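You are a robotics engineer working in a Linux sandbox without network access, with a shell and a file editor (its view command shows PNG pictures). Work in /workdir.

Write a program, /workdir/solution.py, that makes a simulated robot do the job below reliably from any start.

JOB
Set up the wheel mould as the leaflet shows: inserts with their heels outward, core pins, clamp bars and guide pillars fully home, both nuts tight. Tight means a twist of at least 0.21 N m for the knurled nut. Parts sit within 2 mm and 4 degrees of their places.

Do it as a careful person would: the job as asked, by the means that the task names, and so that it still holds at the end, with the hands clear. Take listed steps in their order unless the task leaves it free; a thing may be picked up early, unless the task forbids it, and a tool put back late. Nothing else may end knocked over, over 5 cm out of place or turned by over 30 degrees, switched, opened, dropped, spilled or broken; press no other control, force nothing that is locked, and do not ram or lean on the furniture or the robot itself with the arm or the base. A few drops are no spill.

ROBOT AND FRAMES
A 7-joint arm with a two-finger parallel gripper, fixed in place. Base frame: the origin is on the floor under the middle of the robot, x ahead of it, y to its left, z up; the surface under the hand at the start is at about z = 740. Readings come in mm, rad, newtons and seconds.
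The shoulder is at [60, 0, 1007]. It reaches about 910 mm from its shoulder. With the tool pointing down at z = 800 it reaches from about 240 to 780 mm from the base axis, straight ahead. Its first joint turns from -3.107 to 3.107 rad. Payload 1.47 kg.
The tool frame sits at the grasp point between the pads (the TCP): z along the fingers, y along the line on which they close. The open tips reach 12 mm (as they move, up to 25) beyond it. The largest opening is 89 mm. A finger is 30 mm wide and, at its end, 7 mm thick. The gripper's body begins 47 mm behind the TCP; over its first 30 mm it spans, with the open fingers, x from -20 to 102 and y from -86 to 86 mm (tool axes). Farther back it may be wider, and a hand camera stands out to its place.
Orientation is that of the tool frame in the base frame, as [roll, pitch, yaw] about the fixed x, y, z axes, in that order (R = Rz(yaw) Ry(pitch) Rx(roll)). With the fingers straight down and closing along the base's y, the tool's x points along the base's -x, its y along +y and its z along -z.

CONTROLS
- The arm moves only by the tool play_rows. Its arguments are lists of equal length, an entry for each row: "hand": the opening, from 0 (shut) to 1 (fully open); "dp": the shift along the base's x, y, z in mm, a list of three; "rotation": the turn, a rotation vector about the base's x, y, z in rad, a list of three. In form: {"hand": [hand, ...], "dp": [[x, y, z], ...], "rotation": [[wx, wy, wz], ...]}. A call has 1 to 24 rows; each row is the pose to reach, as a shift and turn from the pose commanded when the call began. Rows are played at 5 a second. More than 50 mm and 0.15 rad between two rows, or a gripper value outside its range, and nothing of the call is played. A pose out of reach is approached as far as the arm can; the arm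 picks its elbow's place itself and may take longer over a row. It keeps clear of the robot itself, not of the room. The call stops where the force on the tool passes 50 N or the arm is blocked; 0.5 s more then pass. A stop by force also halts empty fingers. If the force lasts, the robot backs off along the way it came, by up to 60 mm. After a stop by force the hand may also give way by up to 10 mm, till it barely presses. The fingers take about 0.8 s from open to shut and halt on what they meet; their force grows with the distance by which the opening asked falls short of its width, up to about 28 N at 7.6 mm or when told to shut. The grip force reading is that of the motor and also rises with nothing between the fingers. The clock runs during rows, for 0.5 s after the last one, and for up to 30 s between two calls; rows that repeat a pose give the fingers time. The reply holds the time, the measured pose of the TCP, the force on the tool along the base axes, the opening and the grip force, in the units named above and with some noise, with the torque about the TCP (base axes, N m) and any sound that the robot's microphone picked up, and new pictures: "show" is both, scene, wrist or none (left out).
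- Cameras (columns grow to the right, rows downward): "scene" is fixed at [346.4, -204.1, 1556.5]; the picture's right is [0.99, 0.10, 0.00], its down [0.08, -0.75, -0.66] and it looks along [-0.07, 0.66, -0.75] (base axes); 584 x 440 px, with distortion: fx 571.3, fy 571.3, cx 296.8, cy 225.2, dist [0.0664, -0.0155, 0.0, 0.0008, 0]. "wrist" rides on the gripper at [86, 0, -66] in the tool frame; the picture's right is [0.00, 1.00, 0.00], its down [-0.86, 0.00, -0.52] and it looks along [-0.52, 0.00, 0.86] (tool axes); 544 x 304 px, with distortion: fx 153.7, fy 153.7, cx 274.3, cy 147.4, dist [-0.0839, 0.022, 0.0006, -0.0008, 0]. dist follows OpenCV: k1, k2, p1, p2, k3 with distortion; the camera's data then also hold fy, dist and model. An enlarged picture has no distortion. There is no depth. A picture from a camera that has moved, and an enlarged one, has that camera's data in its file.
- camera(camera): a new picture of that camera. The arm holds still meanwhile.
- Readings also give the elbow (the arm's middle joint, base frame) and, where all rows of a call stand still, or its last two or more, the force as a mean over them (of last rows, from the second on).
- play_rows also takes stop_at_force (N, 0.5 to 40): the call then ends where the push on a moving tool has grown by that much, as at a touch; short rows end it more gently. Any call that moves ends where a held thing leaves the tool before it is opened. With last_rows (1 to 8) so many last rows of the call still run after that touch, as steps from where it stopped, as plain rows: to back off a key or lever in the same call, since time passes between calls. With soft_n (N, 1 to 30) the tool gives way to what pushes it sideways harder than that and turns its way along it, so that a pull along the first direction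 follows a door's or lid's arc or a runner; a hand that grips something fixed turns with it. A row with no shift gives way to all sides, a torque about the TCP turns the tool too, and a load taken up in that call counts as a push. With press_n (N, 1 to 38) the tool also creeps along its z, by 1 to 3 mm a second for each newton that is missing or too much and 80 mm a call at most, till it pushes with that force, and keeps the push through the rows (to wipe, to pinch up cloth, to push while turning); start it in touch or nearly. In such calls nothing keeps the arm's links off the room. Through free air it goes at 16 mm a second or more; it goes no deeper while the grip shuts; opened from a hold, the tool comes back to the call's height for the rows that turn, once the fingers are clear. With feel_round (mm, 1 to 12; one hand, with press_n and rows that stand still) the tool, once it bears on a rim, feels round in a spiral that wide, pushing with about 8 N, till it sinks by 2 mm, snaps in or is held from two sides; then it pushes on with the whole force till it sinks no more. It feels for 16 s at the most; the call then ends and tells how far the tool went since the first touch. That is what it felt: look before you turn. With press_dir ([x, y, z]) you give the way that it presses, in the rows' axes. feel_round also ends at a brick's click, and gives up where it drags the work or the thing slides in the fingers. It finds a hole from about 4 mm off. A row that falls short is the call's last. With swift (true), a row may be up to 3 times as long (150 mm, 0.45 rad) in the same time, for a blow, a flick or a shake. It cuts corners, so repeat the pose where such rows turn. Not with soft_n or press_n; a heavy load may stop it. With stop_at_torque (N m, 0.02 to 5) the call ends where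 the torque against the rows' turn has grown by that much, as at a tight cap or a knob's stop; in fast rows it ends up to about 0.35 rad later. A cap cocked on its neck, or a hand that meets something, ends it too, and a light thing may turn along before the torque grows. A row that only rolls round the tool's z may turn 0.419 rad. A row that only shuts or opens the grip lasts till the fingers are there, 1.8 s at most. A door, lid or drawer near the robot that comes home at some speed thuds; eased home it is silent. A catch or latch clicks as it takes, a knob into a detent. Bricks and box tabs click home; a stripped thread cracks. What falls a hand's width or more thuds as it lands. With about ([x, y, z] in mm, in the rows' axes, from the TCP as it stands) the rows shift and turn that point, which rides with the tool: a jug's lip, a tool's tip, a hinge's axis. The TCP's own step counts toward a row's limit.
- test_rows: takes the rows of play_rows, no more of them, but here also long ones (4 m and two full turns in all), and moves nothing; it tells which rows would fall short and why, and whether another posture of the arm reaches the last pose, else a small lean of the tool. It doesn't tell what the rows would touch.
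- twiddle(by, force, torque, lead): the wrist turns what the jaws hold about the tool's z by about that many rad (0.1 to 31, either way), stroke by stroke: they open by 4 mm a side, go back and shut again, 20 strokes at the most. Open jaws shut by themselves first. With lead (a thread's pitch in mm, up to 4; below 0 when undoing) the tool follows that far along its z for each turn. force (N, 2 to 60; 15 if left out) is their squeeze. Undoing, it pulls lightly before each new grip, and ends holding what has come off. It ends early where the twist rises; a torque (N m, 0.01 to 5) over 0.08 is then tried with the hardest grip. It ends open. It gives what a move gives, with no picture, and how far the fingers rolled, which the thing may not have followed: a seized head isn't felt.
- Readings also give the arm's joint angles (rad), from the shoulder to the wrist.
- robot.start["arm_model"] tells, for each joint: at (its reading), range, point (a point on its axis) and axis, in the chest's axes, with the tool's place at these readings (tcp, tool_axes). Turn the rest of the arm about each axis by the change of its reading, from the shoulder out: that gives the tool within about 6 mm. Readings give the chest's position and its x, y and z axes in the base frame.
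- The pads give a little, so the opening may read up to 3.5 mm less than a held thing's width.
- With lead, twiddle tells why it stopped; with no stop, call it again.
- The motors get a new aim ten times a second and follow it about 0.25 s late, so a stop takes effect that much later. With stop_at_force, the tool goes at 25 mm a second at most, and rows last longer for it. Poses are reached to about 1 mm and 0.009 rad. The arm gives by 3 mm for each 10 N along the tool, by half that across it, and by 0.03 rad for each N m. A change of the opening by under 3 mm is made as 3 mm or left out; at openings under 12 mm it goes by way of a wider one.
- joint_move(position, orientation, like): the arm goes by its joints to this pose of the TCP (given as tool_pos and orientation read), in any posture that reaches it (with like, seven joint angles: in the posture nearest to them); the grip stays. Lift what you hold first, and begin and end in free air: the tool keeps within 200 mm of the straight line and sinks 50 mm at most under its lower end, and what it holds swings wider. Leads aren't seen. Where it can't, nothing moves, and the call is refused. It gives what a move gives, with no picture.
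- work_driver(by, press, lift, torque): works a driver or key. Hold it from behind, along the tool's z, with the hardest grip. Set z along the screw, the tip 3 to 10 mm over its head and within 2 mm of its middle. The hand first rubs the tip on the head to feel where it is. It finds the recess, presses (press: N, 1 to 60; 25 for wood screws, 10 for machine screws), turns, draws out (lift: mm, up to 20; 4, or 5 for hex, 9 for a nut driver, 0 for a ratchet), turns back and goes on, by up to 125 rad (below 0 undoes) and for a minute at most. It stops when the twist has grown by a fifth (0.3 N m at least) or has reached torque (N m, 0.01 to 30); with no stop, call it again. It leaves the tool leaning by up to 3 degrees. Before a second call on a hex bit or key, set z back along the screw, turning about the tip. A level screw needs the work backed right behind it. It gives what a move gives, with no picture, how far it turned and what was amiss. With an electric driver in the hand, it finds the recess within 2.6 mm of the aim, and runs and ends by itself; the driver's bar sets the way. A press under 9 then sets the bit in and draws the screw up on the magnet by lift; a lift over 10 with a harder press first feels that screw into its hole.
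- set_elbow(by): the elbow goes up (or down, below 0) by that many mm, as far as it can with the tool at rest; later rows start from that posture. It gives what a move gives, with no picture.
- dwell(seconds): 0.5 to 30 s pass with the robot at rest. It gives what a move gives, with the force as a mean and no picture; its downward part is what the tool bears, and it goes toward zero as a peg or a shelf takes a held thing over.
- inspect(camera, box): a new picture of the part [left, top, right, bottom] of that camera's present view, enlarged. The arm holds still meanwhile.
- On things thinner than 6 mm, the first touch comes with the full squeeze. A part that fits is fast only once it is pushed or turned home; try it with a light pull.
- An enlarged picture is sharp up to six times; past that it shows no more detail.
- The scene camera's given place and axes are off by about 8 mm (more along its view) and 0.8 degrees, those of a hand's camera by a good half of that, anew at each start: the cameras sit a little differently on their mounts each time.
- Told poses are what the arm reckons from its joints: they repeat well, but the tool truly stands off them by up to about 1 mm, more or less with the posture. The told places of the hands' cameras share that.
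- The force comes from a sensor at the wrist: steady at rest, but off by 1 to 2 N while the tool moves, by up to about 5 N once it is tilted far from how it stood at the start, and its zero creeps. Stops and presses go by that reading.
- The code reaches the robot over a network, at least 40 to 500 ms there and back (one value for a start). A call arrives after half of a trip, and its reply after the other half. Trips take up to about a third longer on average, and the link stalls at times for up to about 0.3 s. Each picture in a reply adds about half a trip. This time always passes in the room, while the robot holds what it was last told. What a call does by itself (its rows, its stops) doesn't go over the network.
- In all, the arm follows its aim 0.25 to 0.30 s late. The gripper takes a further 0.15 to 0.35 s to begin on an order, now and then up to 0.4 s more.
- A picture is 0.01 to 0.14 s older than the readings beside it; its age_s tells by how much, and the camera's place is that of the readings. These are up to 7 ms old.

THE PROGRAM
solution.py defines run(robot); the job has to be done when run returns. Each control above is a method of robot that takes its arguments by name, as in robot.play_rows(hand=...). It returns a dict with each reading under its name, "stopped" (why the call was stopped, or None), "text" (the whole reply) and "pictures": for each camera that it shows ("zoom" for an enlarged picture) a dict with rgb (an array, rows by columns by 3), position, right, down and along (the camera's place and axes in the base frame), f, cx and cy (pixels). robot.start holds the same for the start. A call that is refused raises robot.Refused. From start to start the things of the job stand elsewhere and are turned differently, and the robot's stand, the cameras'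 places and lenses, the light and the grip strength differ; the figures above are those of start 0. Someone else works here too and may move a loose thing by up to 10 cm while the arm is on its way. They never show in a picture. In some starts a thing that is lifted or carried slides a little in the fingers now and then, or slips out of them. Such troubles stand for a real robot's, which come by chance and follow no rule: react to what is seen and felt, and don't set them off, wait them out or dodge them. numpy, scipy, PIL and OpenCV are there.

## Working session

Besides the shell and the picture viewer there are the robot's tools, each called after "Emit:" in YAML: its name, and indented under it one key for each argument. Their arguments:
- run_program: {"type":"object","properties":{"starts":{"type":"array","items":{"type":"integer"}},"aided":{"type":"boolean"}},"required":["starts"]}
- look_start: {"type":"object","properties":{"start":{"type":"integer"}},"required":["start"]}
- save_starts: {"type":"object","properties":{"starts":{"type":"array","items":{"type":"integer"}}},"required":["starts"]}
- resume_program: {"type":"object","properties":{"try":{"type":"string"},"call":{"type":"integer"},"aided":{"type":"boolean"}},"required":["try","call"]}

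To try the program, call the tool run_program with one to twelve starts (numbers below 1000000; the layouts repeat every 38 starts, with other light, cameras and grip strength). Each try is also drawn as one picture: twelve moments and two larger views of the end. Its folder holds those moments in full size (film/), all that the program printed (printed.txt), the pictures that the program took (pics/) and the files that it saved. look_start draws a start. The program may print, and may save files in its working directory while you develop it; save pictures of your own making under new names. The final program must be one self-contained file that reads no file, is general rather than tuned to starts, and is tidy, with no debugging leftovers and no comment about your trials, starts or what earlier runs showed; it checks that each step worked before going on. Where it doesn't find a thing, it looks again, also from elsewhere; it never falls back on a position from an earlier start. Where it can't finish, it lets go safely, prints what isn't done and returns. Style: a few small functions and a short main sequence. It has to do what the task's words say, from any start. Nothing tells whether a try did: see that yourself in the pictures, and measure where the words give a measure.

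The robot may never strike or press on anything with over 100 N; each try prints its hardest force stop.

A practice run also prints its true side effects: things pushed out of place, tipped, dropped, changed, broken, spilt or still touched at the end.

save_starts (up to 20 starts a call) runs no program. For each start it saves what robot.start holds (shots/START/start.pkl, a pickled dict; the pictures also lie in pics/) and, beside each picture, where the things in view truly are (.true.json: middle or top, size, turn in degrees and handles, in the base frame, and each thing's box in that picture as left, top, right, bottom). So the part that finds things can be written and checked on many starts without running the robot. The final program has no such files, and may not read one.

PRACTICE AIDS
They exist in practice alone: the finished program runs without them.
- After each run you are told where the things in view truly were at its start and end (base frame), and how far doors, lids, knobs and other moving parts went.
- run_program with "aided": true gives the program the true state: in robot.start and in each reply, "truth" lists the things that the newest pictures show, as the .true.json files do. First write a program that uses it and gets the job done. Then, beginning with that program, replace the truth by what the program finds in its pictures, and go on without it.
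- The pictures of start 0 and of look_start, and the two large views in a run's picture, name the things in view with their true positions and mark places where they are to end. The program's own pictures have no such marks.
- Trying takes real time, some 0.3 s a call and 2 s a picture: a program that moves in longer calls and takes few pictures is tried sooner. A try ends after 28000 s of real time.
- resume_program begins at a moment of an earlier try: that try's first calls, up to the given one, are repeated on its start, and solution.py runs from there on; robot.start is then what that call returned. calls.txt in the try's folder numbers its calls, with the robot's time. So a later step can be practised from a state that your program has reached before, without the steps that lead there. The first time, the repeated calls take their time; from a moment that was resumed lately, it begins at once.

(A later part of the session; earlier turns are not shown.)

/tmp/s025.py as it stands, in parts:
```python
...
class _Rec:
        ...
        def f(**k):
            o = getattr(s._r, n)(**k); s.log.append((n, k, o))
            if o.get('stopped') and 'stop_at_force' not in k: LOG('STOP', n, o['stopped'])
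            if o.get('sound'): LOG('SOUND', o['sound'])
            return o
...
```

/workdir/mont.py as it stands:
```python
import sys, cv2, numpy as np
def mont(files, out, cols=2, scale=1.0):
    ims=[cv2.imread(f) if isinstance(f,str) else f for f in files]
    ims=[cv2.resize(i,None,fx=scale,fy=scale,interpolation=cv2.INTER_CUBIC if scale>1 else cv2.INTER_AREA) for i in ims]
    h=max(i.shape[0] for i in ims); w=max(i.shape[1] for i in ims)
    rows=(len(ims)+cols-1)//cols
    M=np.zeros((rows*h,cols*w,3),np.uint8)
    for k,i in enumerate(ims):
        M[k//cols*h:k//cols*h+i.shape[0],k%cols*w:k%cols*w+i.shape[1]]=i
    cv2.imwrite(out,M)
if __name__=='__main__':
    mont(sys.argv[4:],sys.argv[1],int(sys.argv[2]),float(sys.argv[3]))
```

Emit:
run_program:
  starts: [1000,1001,1002,1003,1004,1005,1006,1007,1008,1009]

```text
start 1000: the program ran to its end; ended at 1216 s after 598 calls; force stops 0; side effects: none; picture: runs/037_start1000/film.png
truly, at the start (base frame, mm): cavity insert middle [77.0, 597.0, 753.0], turned 12.0 degrees; core pin middle [470.0, 250.0, 755.0], turned 30.0 degrees; cavity insert middle [174.0, 692.0, 753.0], turned 62.0 degrees; core pin middle [432.0, 418.0, 755.0], turned -120.0 degrees; cavity insert middle [157.0, 552.0, 753.0], turned -133.0 degrees; core pin middle [324.0, 296.0, 755.0], turned -161.0 degrees; cavity insert middle [128.0, 757.0, 753.0], turned 4.0 degrees; core pin middle [255.0, 298.0, 755.0], turned -158.0 degrees; clamp bar middle [185.0, 338.0, 746.0], turned 163.0 degrees; guide pillar middle [138.0, 380.0, 775.0], turned -31.0 degrees; clamp bar middle [297.0, 190.0, 746.0], turned -111.0 degrees; guide pillar middle [15.0, 576.0, 775.0], turned -41.0 degrees; knurled nut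 middle [390.0, 153.0, 747.0], turned -93.0 degrees; knurled nut middle [540.0, 426.0, 747.0], turned 164.0 degrees; red tape gun middle [-161.0, 737.0, 769.0], turned -25.0 degrees
truly, at the end (base frame, mm): cavity insert middle [243.0, 454.0, 767.0], turned 135.0 degrees; core pin middle [246.0, 452.0, 775.0], turned 14.0 degrees; cavity insert middle [322.0, 451.0, 767.0], turned -45.0 degrees; core pin middle [320.0, 453.0, 775.0], turned -164.0 degrees; cavity insert middle [284.0, 413.0, 767.0], turned -45.0 degrees; core pin middle [282.0, 415.0, 775.0], turned -86.0 degrees; cavity insert middle [281.0, 492.0, 767.0], turned 135.0 degrees; core pin middle [283.0, 490.0, 775.0], turned 157.0 degrees; clamp bar middle [242.0, 493.0, 774.0], turned 135.0 degrees; guide pillar middle [374.0, 424.0, 779.0], turned -106.0 degrees; clamp bar middle [323.0, 412.0, 774.0], turned -45.0 degrees; guide pillar middle [191.0, 482.0, 779.0], turned -116.0 degrees; knurled nut middle [240.0, 495.0, 787.0], turned -132.0 degrees; knurled nut middle [325.0, 410.0, 787.0], turned 95.0 degrees; mould bolster middle [288.0, 458.0, 767.0], turned -45.0 degrees; mould leaflet middle [427.0, 711.0, 873.0], turned -34.0 degrees
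The wheel mould is set up.

start 1001: the program ran to its end; ended at 1306 s after 575 calls; force stops 0; side effects: none; picture: runs/037_start1001/film.png
truly, at the start (base frame, mm): cavity insert middle [430.0, 470.0, 753.0], turned 125.0 degrees; core pin middle [161.0, 595.0, 755.0], turned -59.0 degrees; cavity insert middle [131.0, 653.0, 753.0], turned -23.0 degrees; core pin middle [331.0, 341.0, 755.0], turned 154.0 degrees; cavity insert middle [-25.0, 491.0, 753.0], turned 116.0 degrees; core pin middle [290.0, 356.0, 755.0], turned 22.0 degrees; cavity insert middle [164.0, 731.0, 753.0], turned -162.0 degrees; core pin middle [397.0, 525.0, 755.0], turned -13.0 degrees; clamp bar middle [55.0, 431.0, 746.0], turned 77.0 degrees; guide pillar middle [104.0, 493.0, 775.0], turned -42.0 degrees; clamp bar middle [183.0, 357.0, 746.0], turned -149.0 degrees; guide pillar middle [5.0, 564.0, 775.0], turned -40.0 degrees; knurled nut middle [317.0, 597.0, 747.0], turned -107.0 degrees; knurled nut middle [290.0, 205.0, 747.0], turned -93.0 degrees; core pin holder middle [421.0, 371.0, 750.0], turned -45.0 degrees; mould bolster middle [253.0, 493.0, 767.0], turned -45.0 degrees
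truly, at the end (base frame, mm): cavity insert middle [246.0, 527.0, 767.0], turned 135.0 degrees; core pin middle [210.0, 487.0, 775.0], turned -134.0 degrees; cavity insert middle [249.0, 448.0, 767.0], turned -45.0 degrees; core pin middle [285.0, 489.0, 775.0], turned -131.0 degrees; cavity insert middle [208.0, 489.0, 767.0], turned 135.0 degrees; core pin middle [247.0, 525.0, 775.0], turned -83.0 degrees; cavity insert middle [287.0, 486.0, 767.0], turned -45.0 degrees; core pin middle [247.0, 451.0, 775.0], turned 32.0 degrees; clamp bar middle [288.0, 447.0, 774.0], turned -45.0 degrees; guide pillar middle [156.0, 517.0, 779.0], turned 3.0 degrees; clamp bar middle [207.0, 528.0, 774.0], turned 135.0 degrees; guide pillar middle [338.0, 459.0, 779.0], turned -26.0 degrees; knurled nut middle [205.0, 530.0, 787.0], turned -177.0 degrees; knurled nut middle [290.0, 445.0, 787.0], turned -44.0 degrees; mould bolster middle [253.0, 493.0, 767.0], turned -45.0 degrees; core pin holder middle [421.0, 371.0, 750.0], turned -45.0 degrees
The wheel mould is set up.

start 1002: the program ran to its end; ended at 1616 s after 737 calls; force stops 0; side effects: none; picture: runs/037_start1002/film.png
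truly, at the start (base frame, mm): cavity insert middle [151.0, 645.0, 753.0], turned -90.0 degrees; core pin middle [350.0, 348.0, 755.0], turned -52.0 degrees; cavity insert middle [89.0, 592.0, 753.0], turned -168.0 degrees; core pin middle [628.0, 434.0, 755.0], turned 179.0 degrees; cavity insert middle [304.0, 681.0, 753.0], turned -140.0 degrees; core pin middle [176.0, 491.0, 755.0], turned 55.0 degrees; cavity insert middle [525.0, 568.0, 753.0], turned -31.0 degrees; core pin middle [310.0, 327.0, 755.0], turned 78.0 degrees; clamp bar middle [249.0, 659.0, 746.0], turned -131.0 degrees; guide pillar middle [218.0, 549.0, 775.0], turned -68.0 degrees; clamp bar middle [430.0, 269.0, 746.0], turned 50.0 degrees; guide pillar middle [177.0, 572.0, 775.0], turned -47.0 degrees; knurled nut middle [280.0, 447.0, 747.0], turned 132.0 degrees; knurled nut middle [511.0, 278.0, 747.0], turned -144.0 degrees; mould bolster middle [394.0, 493.0, 767.0], turned -45.0 degrees
truly, at the end (base frame, mm): cavity insert middle [428.0, 487.0, 767.0], turned -45.0 degrees; core pin middle [352.0, 488.0, 775.0], turned -96.0 degrees; cavity insert middle [390.0, 448.0, 767.0], turned -45.0 degrees; core pin middle [388.0, 451.0, 775.0], turned -106.0 degrees; cavity insert middle [388.0, 528.0, 767.0], turned 135.0 degrees; core pin middle [390.0, 525.0, 775.0], turned -19.0 degrees; cavity insert middle [349.0, 490.0, 767.0], turned 135.0 degrees; core pin middle [426.0, 489.0, 775.0], turned 123.0 degrees; clamp bar middle [348.0, 529.0, 774.0], turned 135.0 degrees; guide pillar middle [297.0, 517.0, 779.0], turned -23.0 degrees; clamp bar middle [430.0, 447.0, 774.0], turned -46.0 degrees; guide pillar middle [480.0, 459.0, 779.0], turned -128.0 degrees; knurled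 nut middle [346.0, 530.0, 787.0], turned 63.0 degrees; knurled nut middle [431.0, 445.0, 787.0], turned -98.0 degrees; mould bolster middle [394.0, 493.0, 767.0], turned -45.0 degrees; core pin holder middle [562.0, 371.0, 750.0], turned -45.0 degrees
The wheel mould is set up.

start 1003: the program ran to its end; ended at 1110 s after 548 calls; force stops 0; side effects: none; picture: runs/037_start1003/film.png
truly, at the start (base frame, mm): cavity insert middle [53.0, 480.0, 753.0], turned -124.0 degrees; core pin middle [245.0, 325.0, 755.0], turned -84.0 degrees; cavity insert middle [135.0, 641.0, 753.0], turned 39.0 degrees; core pin middle [259.0, 386.0, 755.0], turned -125.0 degrees; cavity insert middle [262.0, 579.0, 753.0], turned -106.0 degrees; core pin middle [302.0, 325.0, 755.0], turned -173.0 degrees; cavity insert middle [204.0, 664.0, 753.0], turned -20.0 degrees; core pin middle [505.0, 425.0, 755.0], turned 57.0 degrees; clamp bar middle [414.0, 242.0, 746.0], turned 130.0 degrees; guide pillar middle [242.0, 435.0, 775.0], turned -31.0 degrees; clamp bar middle [379.0, 146.0, 746.0], turned -130.0 degrees; guide pillar middle [131.0, 491.0, 775.0], turned -9.0 degrees; knurled nut middle [356.0, 276.0, 747.0], turned 63.0 degrees; knurled nut middle [628.0, 364.0, 747.0], turned -27.0 degrees; mould bolster middle [359.0, 458.0, 767.0], turned -45.0 degrees; core pin holder middle [527.0, 336.0, 750.0], turned -45.0 degrees
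truly, at the end (base frame, mm): cavity insert middle [393.0, 451.0, 767.0], turned -45.0 degrees; core pin middle [391.0, 454.0, 775.0], turned -39.0 degrees; cavity insert middle [314.0, 454.0, 767.0], turned 135.0 degrees; core pin middle [355.0, 490.0, 775.0], turned 160.0 degrees; cavity insert middle [355.0, 413.0, 767.0], turned -45.0 degrees; core pin middle [353.0, 415.0, 775.0], turned -128.0 degrees; cavity insert middle [352.0, 492.0, 767.0], turned 135.0 degrees; core pin middle [316.0, 452.0, 775.0], turned 72.0 degrees; clamp bar middle [313.0, 493.0, 774.0], turned 135.0 degrees; guide pillar middle [262.0, 482.0, 779.0], turned -76.0 degrees; clamp bar middle [394.0, 412.0, 774.0], turned -45.0 degrees; knurled nut middle [311.0, 495.0, 787.0], turned 117.0 degrees; knurled nut middle [396.0, 410.0, 787.0], turned 26.0 degrees; mould bolster middle [359.0, 458.0, 767.0], turned -45.0 degrees; mould leaflet middle [477.0, 672.0, 873.0], turned -45.0 degrees; core pin holder middle [527.0, 336.0, 750.0], turned -45.0 degrees
The wheel mould is set up.

start 1004: the program ran to its end; ended at 1191 s after 525 calls; force stops 0; side effects: none; picture: runs/037_start1004/film.png
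truly, at the start (base frame, mm): cavity insert middle [106.0, 447.0, 753.0], turned 100.0 degrees; core pin middle [418.0, 577.0, 755.0], turned -83.0 degrees; cavity insert middle [235.0, 365.0, 753.0], turned -161.0 degrees; core pin middle [319.0, 322.0, 755.0], turned -94.0 degrees; cavity insert middle [193.0, 587.0, 753.0], turned -179.0 degrees; core pin middle [501.0, 330.0, 755.0], turned -104.0 degrees; cavity insert middle [335.0, 632.0, 753.0], turned 110.0 degrees; core pin middle [445.0, 159.0, 755.0], turned 98.0 degrees; clamp bar middle [72.0, 532.0, 746.0], turned -51.0 degrees; guide pillar middle [224.0, 517.0, 775.0], turned -44.0 degrees; clamp bar middle [531.0, 177.0, 746.0], turned 103.0 degrees; guide pillar middle [175.0, 401.0, 775.0], turned -6.0 degrees; knurled nut middle [295.0, 255.0, 747.0], turned 126.0 degrees; knurled nut middle [607.0, 377.0, 747.0], turned 91.0 degrees; mould bolster middle [394.0, 422.0, 767.0], turned -45.0 degrees; core pin holder middle [562.0, 301.0, 750.0], turned -45.0 degrees
truly, at the end (base frame, mm): cavity insert middle [349.0, 418.0, 767.0], turned 135.0 degrees; core pin middle [426.0, 418.0, 775.0], turned -39.0 degrees; cavity insert middle [390.0, 377.0, 767.0], turned -45.0 degrees; core pin middle [352.0, 416.0, 775.0], turned -139.0 degrees; cavity insert middle [428.0, 416.0, 767.0], turned -45.0 degrees; core pin middle [388.0, 380.0, 775.0], turned -149.0 degrees; cavity insert middle [388.0, 457.0, 767.0], turned 135.0 degrees; core pin middle [390.0, 455.0, 775.0], turned 82.0 degrees; clamp bar middle [429.0, 376.0, 774.0], turned -45.0 degrees; guide pillar middle [480.0, 388.0, 779.0], turned -29.0 degrees; clamp bar middle [349.0, 458.0, 774.0], turned 135.0 degrees; guide pillar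 middle [298.0, 446.0, 779.0], turned 39.0 degrees; knurled nut middle [347.0, 460.0, 787.0], turned 55.0 degrees; knurled nut middle [431.0, 375.0, 787.0], turned 81.0 degrees; mould bolster middle [394.0, 422.0, 767.0], turned -45.0 degrees; core pin holder middle [562.0, 301.0, 750.0], turned -45.0 degrees
The wheel mould is set up.

start 1005: the program ran to its end; ended at 1273 s after 643 calls; force stops 0; side effects: none; picture: runs/037_start1005/film.png
truly, at the start (base frame, mm): cavity insert middle [19.0, 628.0, 753.0], turned -61.0 degrees; core pin middle [291.0, 722.0, 755.0], turned 61.0 degrees; cavity insert middle [206.0, 707.0, 753.0], turned 67.0 degrees; core pin middle [375.0, 397.0, 755.0], turned -35.0 degrees; cavity insert middle [97.0, 491.0, 753.0], turned -27.0 degrees; core pin middle [321.0, 435.0, 755.0], turned -121.0 degrees; cavity insert middle [160.0, 798.0, 753.0], turned 63.0 degrees; core pin middle [406.0, 382.0, 755.0], turned -126.0 degrees; clamp bar middle [159.0, 581.0, 746.0], turned 134.0 degrees; guide pillar middle [190.0, 553.0, 775.0], turned -29.0 degrees; clamp bar middle [268.0, 380.0, 746.0], turned 157.0 degrees; guide pillar middle [55.0, 703.0, 775.0], turned -34.0 degrees; knurled nut middle [535.0, 377.0, 747.0], turned -55.0 degrees; knurled nut middle [482.0, 342.0, 747.0], turned -89.0 degrees; mould bolster middle [323.0, 564.0, 767.0], turned -45.0 degrees
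truly, at the end (base frame, mm): cavity insert middle [319.0, 519.0, 767.0], turned -45.0 degrees; core pin middle [281.0, 559.0, 775.0], turned -14.0 degrees; cavity insert middle [278.0, 561.0, 767.0], turned 135.0 degrees; core pin middle [355.0, 559.0, 775.0], turned 40.0 degrees; cavity insert middle [357.0, 557.0, 767.0], turned -45.0 degrees; core pin middle [318.0, 596.0, 775.0], turned -46.0 degrees; cavity insert middle [317.0, 598.0, 767.0], turned 135.0 degrees; core pin middle [317.0, 522.0, 775.0], turned 9.0 degrees; clamp bar middle [359.0, 518.0, 774.0], turned -45.0 degrees; guide pillar middle [409.0, 530.0, 779.0], turned -104.0 degrees; clamp bar middle [277.0, 599.0, 774.0], turned 135.0 degrees; guide pillar middle [227.0, 588.0, 779.0], turned -109.0 degrees; knurled nut middle [276.0, 601.0, 787.0], turned -4.0 degrees; knurled nut middle [360.0, 516.0, 787.0], turned -159.0 degrees; mould bolster middle [323.0, 564.0, 767.0], turned -45.0 degrees; core pin holder middle [491.0, 442.0, 750.0], turned -45.0 degrees
The wheel mould is set up.

start 1006: the program ran to its end; ended at 1117 s after 573 calls; force stops 0; side effects: none; picture: runs/037_start1006/film.png
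truly, at the start (base frame, mm): cavity insert middle [226.0, 763.0, 753.0], turned 52.0 degrees; core pin middle [465.0, 296.0, 755.0], turned 118.0 degrees; cavity insert middle [201.0, 560.0, 753.0], turned 17.0 degrees; core pin middle [427.0, 172.0, 755.0], turned -73.0 degrees; cavity insert middle [225.0, 391.0, 753.0], turned -89.0 degrees; core pin middle [393.0, 305.0, 755.0], turned 81.0 degrees; cavity insert middle [99.0, 464.0, 753.0], turned 19.0 degrees; core pin middle [327.0, 273.0, 755.0], turned 128.0 degrees; clamp bar middle [145.0, 636.0, 746.0], turned -50.0 degrees; guide pillar middle [162.0, 408.0, 775.0], turned -7.0 degrees; clamp bar middle [258.0, 326.0, 746.0], turned 121.0 degrees; guide pillar middle [139.0, 571.0, 775.0], turned -50.0 degrees; knurled nut middle [497.0, 221.0, 747.0], turned 66.0 degrees; knurled nut middle [438.0, 240.0, 747.0], turned 83.0 degrees; core pin holder middle [527.0, 336.0, 750.0], turned -45.0 degrees; mould bolster middle [359.0, 458.0, 767.0], turned -45.0 degrees
truly, at the end (base frame, mm): cavity insert middle [393.0, 452.0, 767.0], turned -45.0 degrees; core pin middle [352.0, 415.0, 775.0], turned -167.0 degrees; cavity insert middle [314.0, 454.0, 767.0], turned 135.0 degrees; core pin middle [391.0, 454.0, 775.0], turned 2.0 degrees; cavity insert middle [355.0, 413.0, 767.0], turned -45.0 degrees; core pin middle [316.0, 452.0, 775.0], turned 66.0 degrees; cavity insert middle [352.0, 492.0, 767.0], turned 135.0 degrees; core pin middle [354.0, 490.0, 775.0], turned 82.0 degrees; clamp bar middle [394.0, 413.0, 774.0], turned -45.0 degrees; guide pillar middle [262.0, 482.0, 779.0], turned 39.0 degrees; clamp bar middle [313.0, 493.0, 774.0], turned 135.0 degrees; guide pillar middle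 [445.0, 424.0, 779.0], turned -125.0 degrees; knurled nut middle [311.0, 495.0, 787.0], turned 26.0 degrees; knurled nut middle [396.0, 410.0, 787.0], turned 133.0 degrees; mould bolster middle [359.0, 458.0, 767.0], turned -45.0 degrees; core pin holder middle [527.0, 336.0, 750.0], turned -45.0 degrees
The wheel mould is set up.

start 1007: the program ran to its end; ended at 1250 s after 650 calls; force stops 0; side effects: none; picture: runs/037_start1007/film.png
truly, at the start (base frame, mm): cavity insert middle [235.0, 511.0, 753.0], turned -60.0 degrees; core pin middle [359.0, 244.0, 755.0], turned 68.0 degrees; cavity insert middle [452.0, 452.0, 753.0], turned 52.0 degrees; core pin middle [283.0, 289.0, 755.0], turned 169.0 degrees; cavity insert middle [216.0, 597.0, 753.0], turned 61.0 degrees; core pin middle [542.0, 179.0, 755.0], turned -39.0 degrees; cavity insert middle [157.0, 528.0, 753.0], turned -156.0 degrees; core pin middle [330.0, 539.0, 755.0], turned -115.0 degrees; clamp bar middle [150.0, 359.0, 746.0], turned 127.0 degrees; guide pillar middle [137.0, 446.0, 775.0], turned -77.0 degrees; clamp bar middle [400.0, 206.0, 746.0], turned -40.0 degrees; guide pillar middle [113.0, 557.0, 775.0], turned -68.0 degrees; knurled nut middle [457.0, 138.0, 747.0], turned -124.0 degrees; knurled nut middle [249.0, 258.0, 747.0], turned -11.0 degrees; red tape gun middle [-90.0, 666.0, 769.0], turned -25.0 degrees; shipping label middle [49.0, 764.0, 815.0], turned -45.0 degrees
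truly, at the end (base frame, mm): cavity insert middle [355.0, 342.0, 767.0], turned -45.0 degrees; core pin middle [354.0, 419.0, 775.0], turned 23.0 degrees; cavity insert middle [314.0, 383.0, 767.0], turned 135.0 degrees; core pin middle [353.0, 344.0, 775.0], turned 125.0 degrees; cavity insert middle [352.0, 421.0, 767.0], turned 135.0 degrees; core pin middle [316.0, 381.0, 775.0], turned -55.0 degrees; cavity insert middle [393.0, 380.0, 767.0], turned -45.0 degrees; core pin middle [390.0, 383.0, 775.0], turned -70.0 degrees; clamp bar middle [313.0, 422.0, 774.0], turned 135.0 degrees; guide pillar middle [262.0, 411.0, 779.0], turned -32.0 degrees; clamp bar middle [394.0, 341.0, 774.0], turned -45.0 degrees; guide pillar middle [445.0, 353.0, 779.0], turned -173.0 degrees; knurled nut middle [311.0, 424.0, 787.0], turned -167.0 degrees; knurled nut middle [396.0, 339.0, 787.0], turned 10.0 degrees; mould bolster middle [359.0, 387.0, 767.0], turned -45.0 degrees; core pin holder middle [527.0, 265.0, 750.0], turned -45.0 degrees
The wheel mould is set up.

start 1008: the program ran to its end; ended at 1239 s after 595 calls; force stops 0; side effects: none; picture: runs/037_start1008/film.png
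truly, at the start (base frame, mm): cavity insert middle [146.0, 636.0, 753.0], turned -103.0 degrees; core pin middle [459.0, 512.0, 755.0], turned -69.0 degrees; cavity insert middle [111.0, 460.0, 753.0], turned -64.0 degrees; core pin middle [182.0, 451.0, 755.0], turned -91.0 degrees; cavity insert middle [124.0, 746.0, 753.0], turned 150.0 degrees; core pin middle [373.0, 381.0, 755.0], turned 108.0 degrees; cavity insert middle [350.0, 613.0, 753.0], turned -32.0 degrees; core pin middle [223.0, 655.0, 755.0], turned 67.0 degrees; clamp bar middle [189.0, 354.0, 746.0], turned -149.0 degrees; guide pillar middle [131.0, 543.0, 775.0], turned -77.0 degrees; clamp bar middle [423.0, 265.0, 746.0], turned -60.0 degrees; guide pillar middle [89.0, 558.0, 775.0], turned -39.0 degrees; knurled nut middle [322.0, 357.0, 747.0], turned -26.0 degrees; knurled nut middle [242.0, 421.0, 747.0], turned -28.0 degrees; core pin holder middle [456.0, 407.0, 750.0], turned -45.0 degrees; mould bolster middle [288.0, 529.0, 767.0], turned -45.0 degrees
truly, at the end (base frame, mm): cavity insert middle [281.0, 563.0, 767.0], turned 135.0 degrees; core pin middle [283.0, 561.0, 775.0], turned -24.0 degrees; cavity insert middle [284.0, 484.0, 767.0], turned -45.0 degrees; core pin middle [320.0, 524.0, 775.0], turned -45.0 degrees; cavity insert middle [243.0, 525.0, 767.0], turned 135.0 degrees; core pin middle [282.0, 486.0, 775.0], turned -177.0 degrees; cavity insert middle [322.0, 522.0, 767.0], turned -45.0 degrees; core pin middle [245.0, 523.0, 775.0], turned 82.0 degrees; clamp bar middle [242.0, 564.0, 774.0], turned 135.0 degrees; clamp bar middle [323.0, 483.0, 774.0], turned -45.0 degrees; guide pillar middle [192.0, 552.0, 779.0], turned 6.0 degrees; knurled nut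 middle [240.0, 566.0, 787.0], turned -93.0 degrees; knurled nut middle [325.0, 481.0, 787.0], turned -96.0 degrees; mould bolster middle [288.0, 529.0, 767.0], turned -45.0 degrees; core pin holder middle [456.0, 407.0, 750.0], turned -45.0 degrees; mould leaflet middle [509.0, 677.0, 873.0], turned -39.0 degrees
The wheel mould is set up.

start 1009: the program ran to its end; ended at 1475 s after 685 calls; force stops 0; side effects: none; picture: runs/037_start1009/film.png
truly, at the start (base frame, mm): cavity insert middle [331.0, 415.0, 753.0], turned 106.0 degrees; core pin middle [415.0, 388.0, 755.0], turned -39.0 degrees; cavity insert middle [265.0, 622.0, 753.0], turned -134.0 degrees; core pin middle [669.0, 465.0, 755.0], turned 119.0 degrees; cavity insert middle [377.0, 634.0, 753.0], turned -132.0 degrees; core pin middle [791.0, 394.0, 755.0], turned -138.0 degrees; cavity insert middle [219.0, 681.0, 753.0], turned -99.0 degrees; core pin middle [719.0, 446.0, 755.0], turned -37.0 degrees; clamp bar middle [141.0, 574.0, 746.0], turned 132.0 degrees; guide pillar middle [268.0, 398.0, 775.0], turned -29.0 degrees; clamp bar middle [505.0, 303.0, 746.0], turned 122.0 degrees; guide pillar middle [352.0, 567.0, 775.0], turned -60.0 degrees; knurled nut middle [399.0, 312.0, 747.0], turned -134.0 degrees; knurled nut middle [574.0, 201.0, 747.0], turned 40.0 degrees; mould bolster middle [465.0, 493.0, 767.0], turned -45.0 degrees; red tape gun middle [16.0, 772.0, 769.0], turned -25.0 degrees
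truly, at the end (base frame, mm): cavity insert middle [420.0, 490.0, 767.0], turned 135.0 degrees; core pin middle [422.0, 488.0, 775.0], turned -84.0 degrees; cavity insert middle [499.0, 487.0, 767.0], turned -45.0 degrees; core pin middle [496.0, 489.0, 775.0], turned -166.0 degrees; cavity insert middle [458.0, 528.0, 767.0], turned 135.0 degrees; core pin middle [459.0, 451.0, 775.0], turned -123.0 degrees; cavity insert middle [461.0, 449.0, 767.0], turned -45.0 degrees; core pin middle [460.0, 525.0, 775.0], turned -112.0 degrees; clamp bar middle [419.0, 529.0, 774.0], turned 135.0 degrees; guide pillar middle [551.0, 459.0, 779.0], turned -101.0 degrees; clamp bar middle [500.0, 447.0, 774.0], turned -45.0 degrees; guide pillar middle [368.0, 517.0, 779.0], turned -15.0 degrees; knurled nut middle [417.0, 531.0, 787.0], turned 158.0 degrees; knurled nut middle [502.0, 446.0, 787.0], turned -86.0 degrees; mould bolster middle [465.0, 493.0, 767.0], turned -45.0 degrees; core pin holder middle [633.0, 371.0, 750.0], turned -45.0 degrees
The wheel mould is set up.
```

View /workdir/runs/037_start1003/film.png

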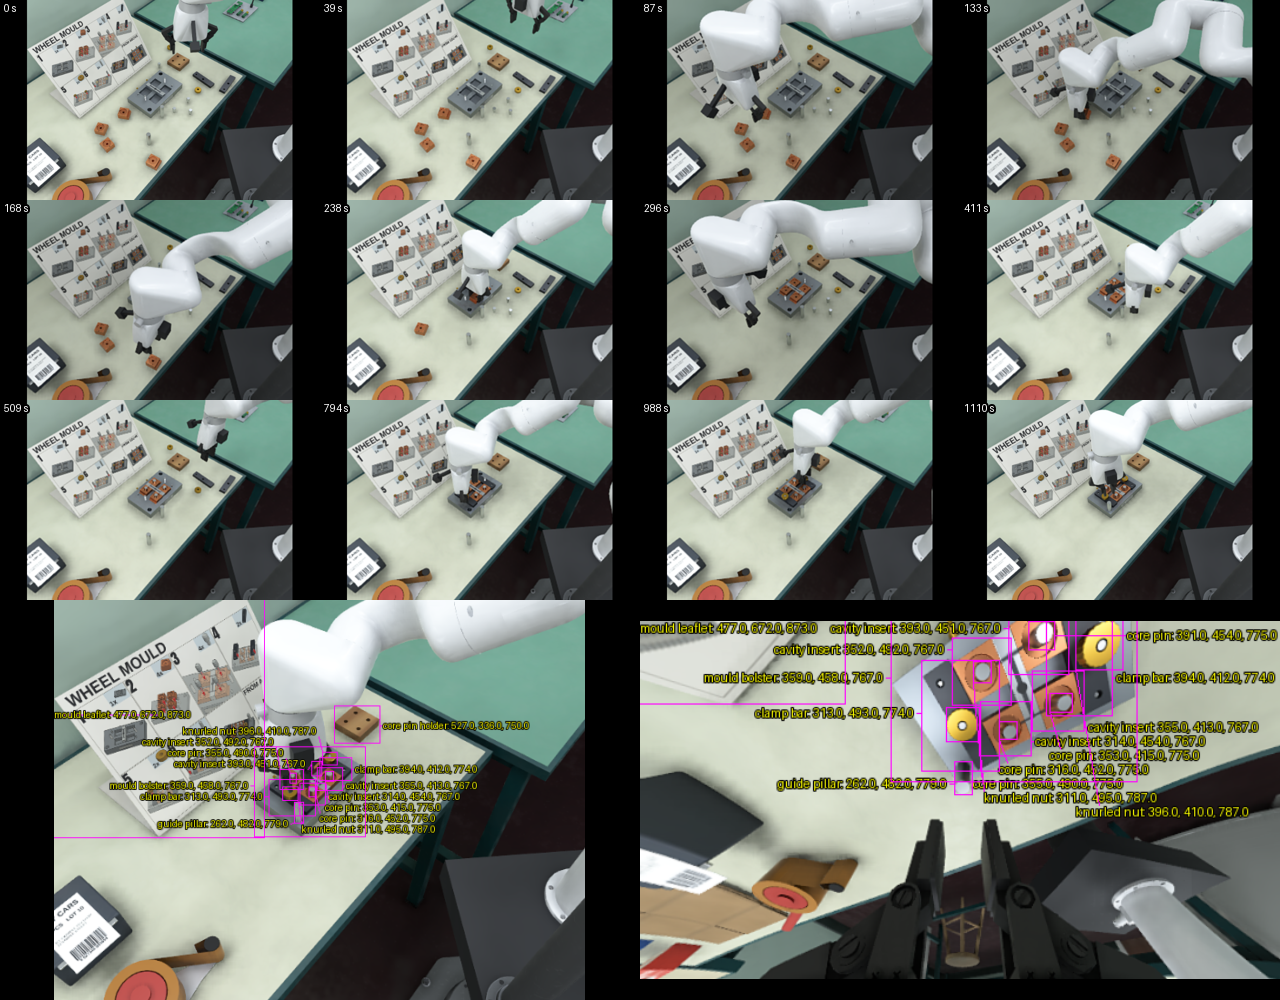

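```bash
cd /workdir; ls runs/037_start1003 runs/037_start1003/film; ls runs/037_start1003/pics | tail -4;  ls runs/037_start1008/pics | tail -4; tail -3 runs/037_start1003/calls.txt | cut -c1-300; cat ed.py; cat dev.py; cat util.py; cat t37.py
```

```text
runs/037_start1003:
calls.txt
film
film.png
pics
printed.txt
solution.py

runs/037_start1003/film:
00_0s.png
01_39s.png
02_87s.png
03_133s.png
04_168s.png
05_238s.png
06_296s.png
07_411s.png
08_509s.png
09_794s.png
10_988s.png
11_1110s.png
589_zoom.json
589_zoom.png
598_zoom.json
598_zoom.png
637_zoom.json
637_zoom.png
645_zoom.json
645_zoom.png
546 1107.9 s play_rows
547 1108.1 s inspect
548 1109.7 s play_rows
def sub(p,*pairs):
    s=open('src/'+p).read()
    for a,b in pairs:
        if isinstance(a,tuple): a=s[s.index(a[0]):s.index(a[1])]
        assert s.count(a)==1,(p,a,s.count(a))
        s=s.replace(a,b)
    open('src/'+p,'w').write(s)


import pickle as _pk, time as _time, traceback as _tb
np.set_printoptions(precision=2, suppress=True, linewidth=200)
_LOG = open('log.txt', 'w')
def LOG(*a):
    print('[%d]' % (len(REC.log) - 1), *[round(float(x), 2) if isinstance(x, (float, np.floating)) else x for x in a], file=_LOG, flush=True)
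class _Rec:
    def __init__(s, r): s._r = r; s.log = [('start', {}, r.start)]; s.start = r.start; s.Refused = r.Refused
    def __getattr__(s, n):
        def f(**k):
            o = getattr(s._r, n)(**k); s.log.append((n, k, o))
            if o.get('stopped') and 'stop_at_force' not in k: LOG('STOP', n, o['stopped'])
            if o.get('sound'): LOG('SOUND', o['sound'])
            return o
        return f
_run = run
def run(robot):
    global REC
    REC = _Rec(robot); t0 = _time.time()
    try: _run(REC)
    except Exception: LOG(_tb.format_exc()); print(_tb.format_exc()[-90:])
    finally:
        import cv2
        for n, k, o in REC.log:
            for p in o.get('pictures', {}).values(): p['rgb'] = cv2.imencode('.png', p['rgb'])[1]
        _pk.dump(REC.log, open('log.pkl', 'wb')); print('real', round(_time.time() - t0), 'calls', len(REC.log))
import pickle,json,time,glob,sys
from mont import mont
exec(''.join(open(f).read() for f in sorted(glob.glob('src/[a-e]_*.py'))))
np.set_printoptions(precision=2,suppress=True,linewidth=200)
NAMES={'cavity insert':INSERT,'core pin':PIN,'clamp bar':BAR,'guide pillar':PILLAR,'knurled nut':NUT,'core pin holder':HOLDER}
def truth(s):
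    t=json.load(open(f'shots/{s%38}/pics/000_scene.true.json'))['things']; o=[]
    for x in t:
        k=NAMES.get(x['name'])
        if k:
            p=flat(*x['centre'][:2],x['foot_top_z'][1],np.radians(x['yaw']))@flat({INSERT:-3,BAR:2.85}.get(k,0),0,0); o.append(Thing(k,p))
    return o
def pose_of(st): return frame(st['tool_pos'],Rotation.from_euler('xyz',st['orientation']).as_rotvec())
def load(run):
    L=pickle.load(open(f'runs/{run}/log.pkl','rb'))
    for n,k,o in L:
        for p in o.get('pictures',{}).values():
            if p['rgb'].ndim<3: p['rgb']=cv2.imdecode(p['rgb'],1)
    return L
def views_of(run,mount=np.eye(4)):
    L=load(run); V=[]
    for i,(n,k,o) in enumerate(L):
        if 'tool_pos' in o: st=o
        if n in('camera','inspect'):
            v=View(list(o['pictures'].values())[0],mount,moved(pose_of(st),hand_solids(st['opening'])[4:])); v.call=i; v.st=st; v.n=n; V.append(v)
    return V
def show(v,things=(),k=1.5):
    im=cv2.resize(v.rgb[...,::-1],None,fx=k,fy=k,interpolation=cv2.INTER_CUBIC)
    for t in things:
        P=apply(t.pose,t.kind.edges[:,:3]); P=P if t.kind.upright else P[v.sees(P,t.solids())]
        for u in v.project(P): cv2.circle(im,tuple(np.round(((u+.5)*k-.5)*8).astype(int).tolist()),6,(0,0,255),-1,cv2.LINE_AA,3)
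    return im

import re
def mount_of(run):
    l0=[l for l in open(f'runs/{run}/log.txt') if re.match(r'\[\d+\] 0\.\d',l)][0]
    n=[float(x) for x in re.findall(r'-?\d+\.?\d*',l0)]
    return frame(n[4:7],np.array(n[7:10])/1000),n[2:4]
def crop(v,t,things,r=22,k=7):
    u=v.project(t.pose[:3,3]); im=show(v,things,k); im=cv2.copyMakeBorder(im,r*k,r*k,r*k,r*k,cv2.BORDER_CONSTANT)
    x,y=(u*k).astype(int); return im[y:y+2*r*k,x:x+2*r*k]
from util import *
FD=replace(BAR,name='fd',edges=BAR.edges*(1,-1,1,1,-1,1))
out=[]; ims=[]
for run in sys.argv[1:]:
    Ls=open(f'runs/{run}/log.txt').read().splitlines()
    items=[]
    for i,l in enumerate(Ls):
        m=re.match(r'\[(\d+)\] GRASP clamp bar \S+ \w+ \[(.*?)\]',l)
        if m:
            c=[int(re.match(r'\[(\d+)',x).group(1)) for x in Ls[:i] if '] sight' in x][-1]
            items.append((c,[float(x) for x in m.group(2).split()]))
    if not items: continue
    V={v.call:v for v in views_of(run,mount_of(run)[0])}
    for c,xy in items:
        v=V[c]; g=likely_places(BAR,v,752,np.array(xy),70,1)
        if not g: print('none',run,c); continue
        a=best_twin(best_twin(g[0],v),v); b=best_twin(Thing(FD,a.pose),v)
        out.append(a.score-b.score)
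        if a.score-b.score<0.07: print(run,c,round(a.score,2),round(b.score,2)); ims.append(cv2.resize(v.rgb[...,::-1],(408,228)))
print(len(out),np.percentile(out,[0,5,10,50,100]))
if ims: cv2.imwrite('v/a.png',np.vstack([np.hstack((ims[i:i+3]+[0*ims[0]]*2)[:3]) for i in range(0,min(len(ims),6),3)]))
```

```bash
cd /workdir; cat > pz.py <<'E'
import sys,glob,cv2,numpy as np
rows=[]
for r in sys.argv[1:]:
    fs=sorted(glob.glob(f'runs/{r}/pics/*_zoom.png'),key=lambda f:int(f.split('/')[-1].split('_')[0]))[-4:]
    print(r,[f.split('/')[-1] for f in fs])
    rows.append(np.hstack([cv2.resize(cv2.imread(f),(340,190)) for f in fs]))
cv2.imwrite('v/a.png',np.vstack(rows))
E
python3 pz.py 037_start1003 037_start1008; ls runs/037_start1003/pics | wc -l; grep -c -E "inspect|camera" runs/037_start1003/calls.txt; grep -E "inspect" runs/037_start1003/calls.txt | tail -18 | tr '\n' ';'; ls runs/037_start1003/pics/*.png | tail -18 | xargs -n1 basename | tr '\n' ' '
```

```text
037_start1003 ['585_zoom.png', '588_zoom.png', '589_zoom.png', '598_zoom.png']
037_start1008 ['633_zoom.png', '636_zoom.png', '637_zoom.png', '645_zoom.png']
356
176
493 1029.2 s inspect;495 1031.6 s inspect;498 1038.1 s inspect;499 1038.4 s inspect;502 1041.7 s inspect;508 1053.5 s inspect;509 1053.8 s inspect;512 1056.5 s inspect;513 1056.8 s inspect;521 1070.8 s inspect;524 1076.0 s inspect;525 1076.3 s inspect;528 1079.9 s inspect;534 1090.9 s inspect;535 1091.2 s inspect;538 1094.0 s inspect;539 1094.2 s inspect;547 1108.1 s inspect;542_zoom.png 544_zoom.png 547_zoom.png 548_zoom.png 552_zoom.png 558_zoom.png 559_zoom.png 562_zoom.png 563_zoom.png 571_zoom.png 574_zoom.png 575_zoom.png 578_zoom.png 584_zoom.png 585_zoom.png 588_zoom.png 589_zoom.png 598_zoom.png 
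```

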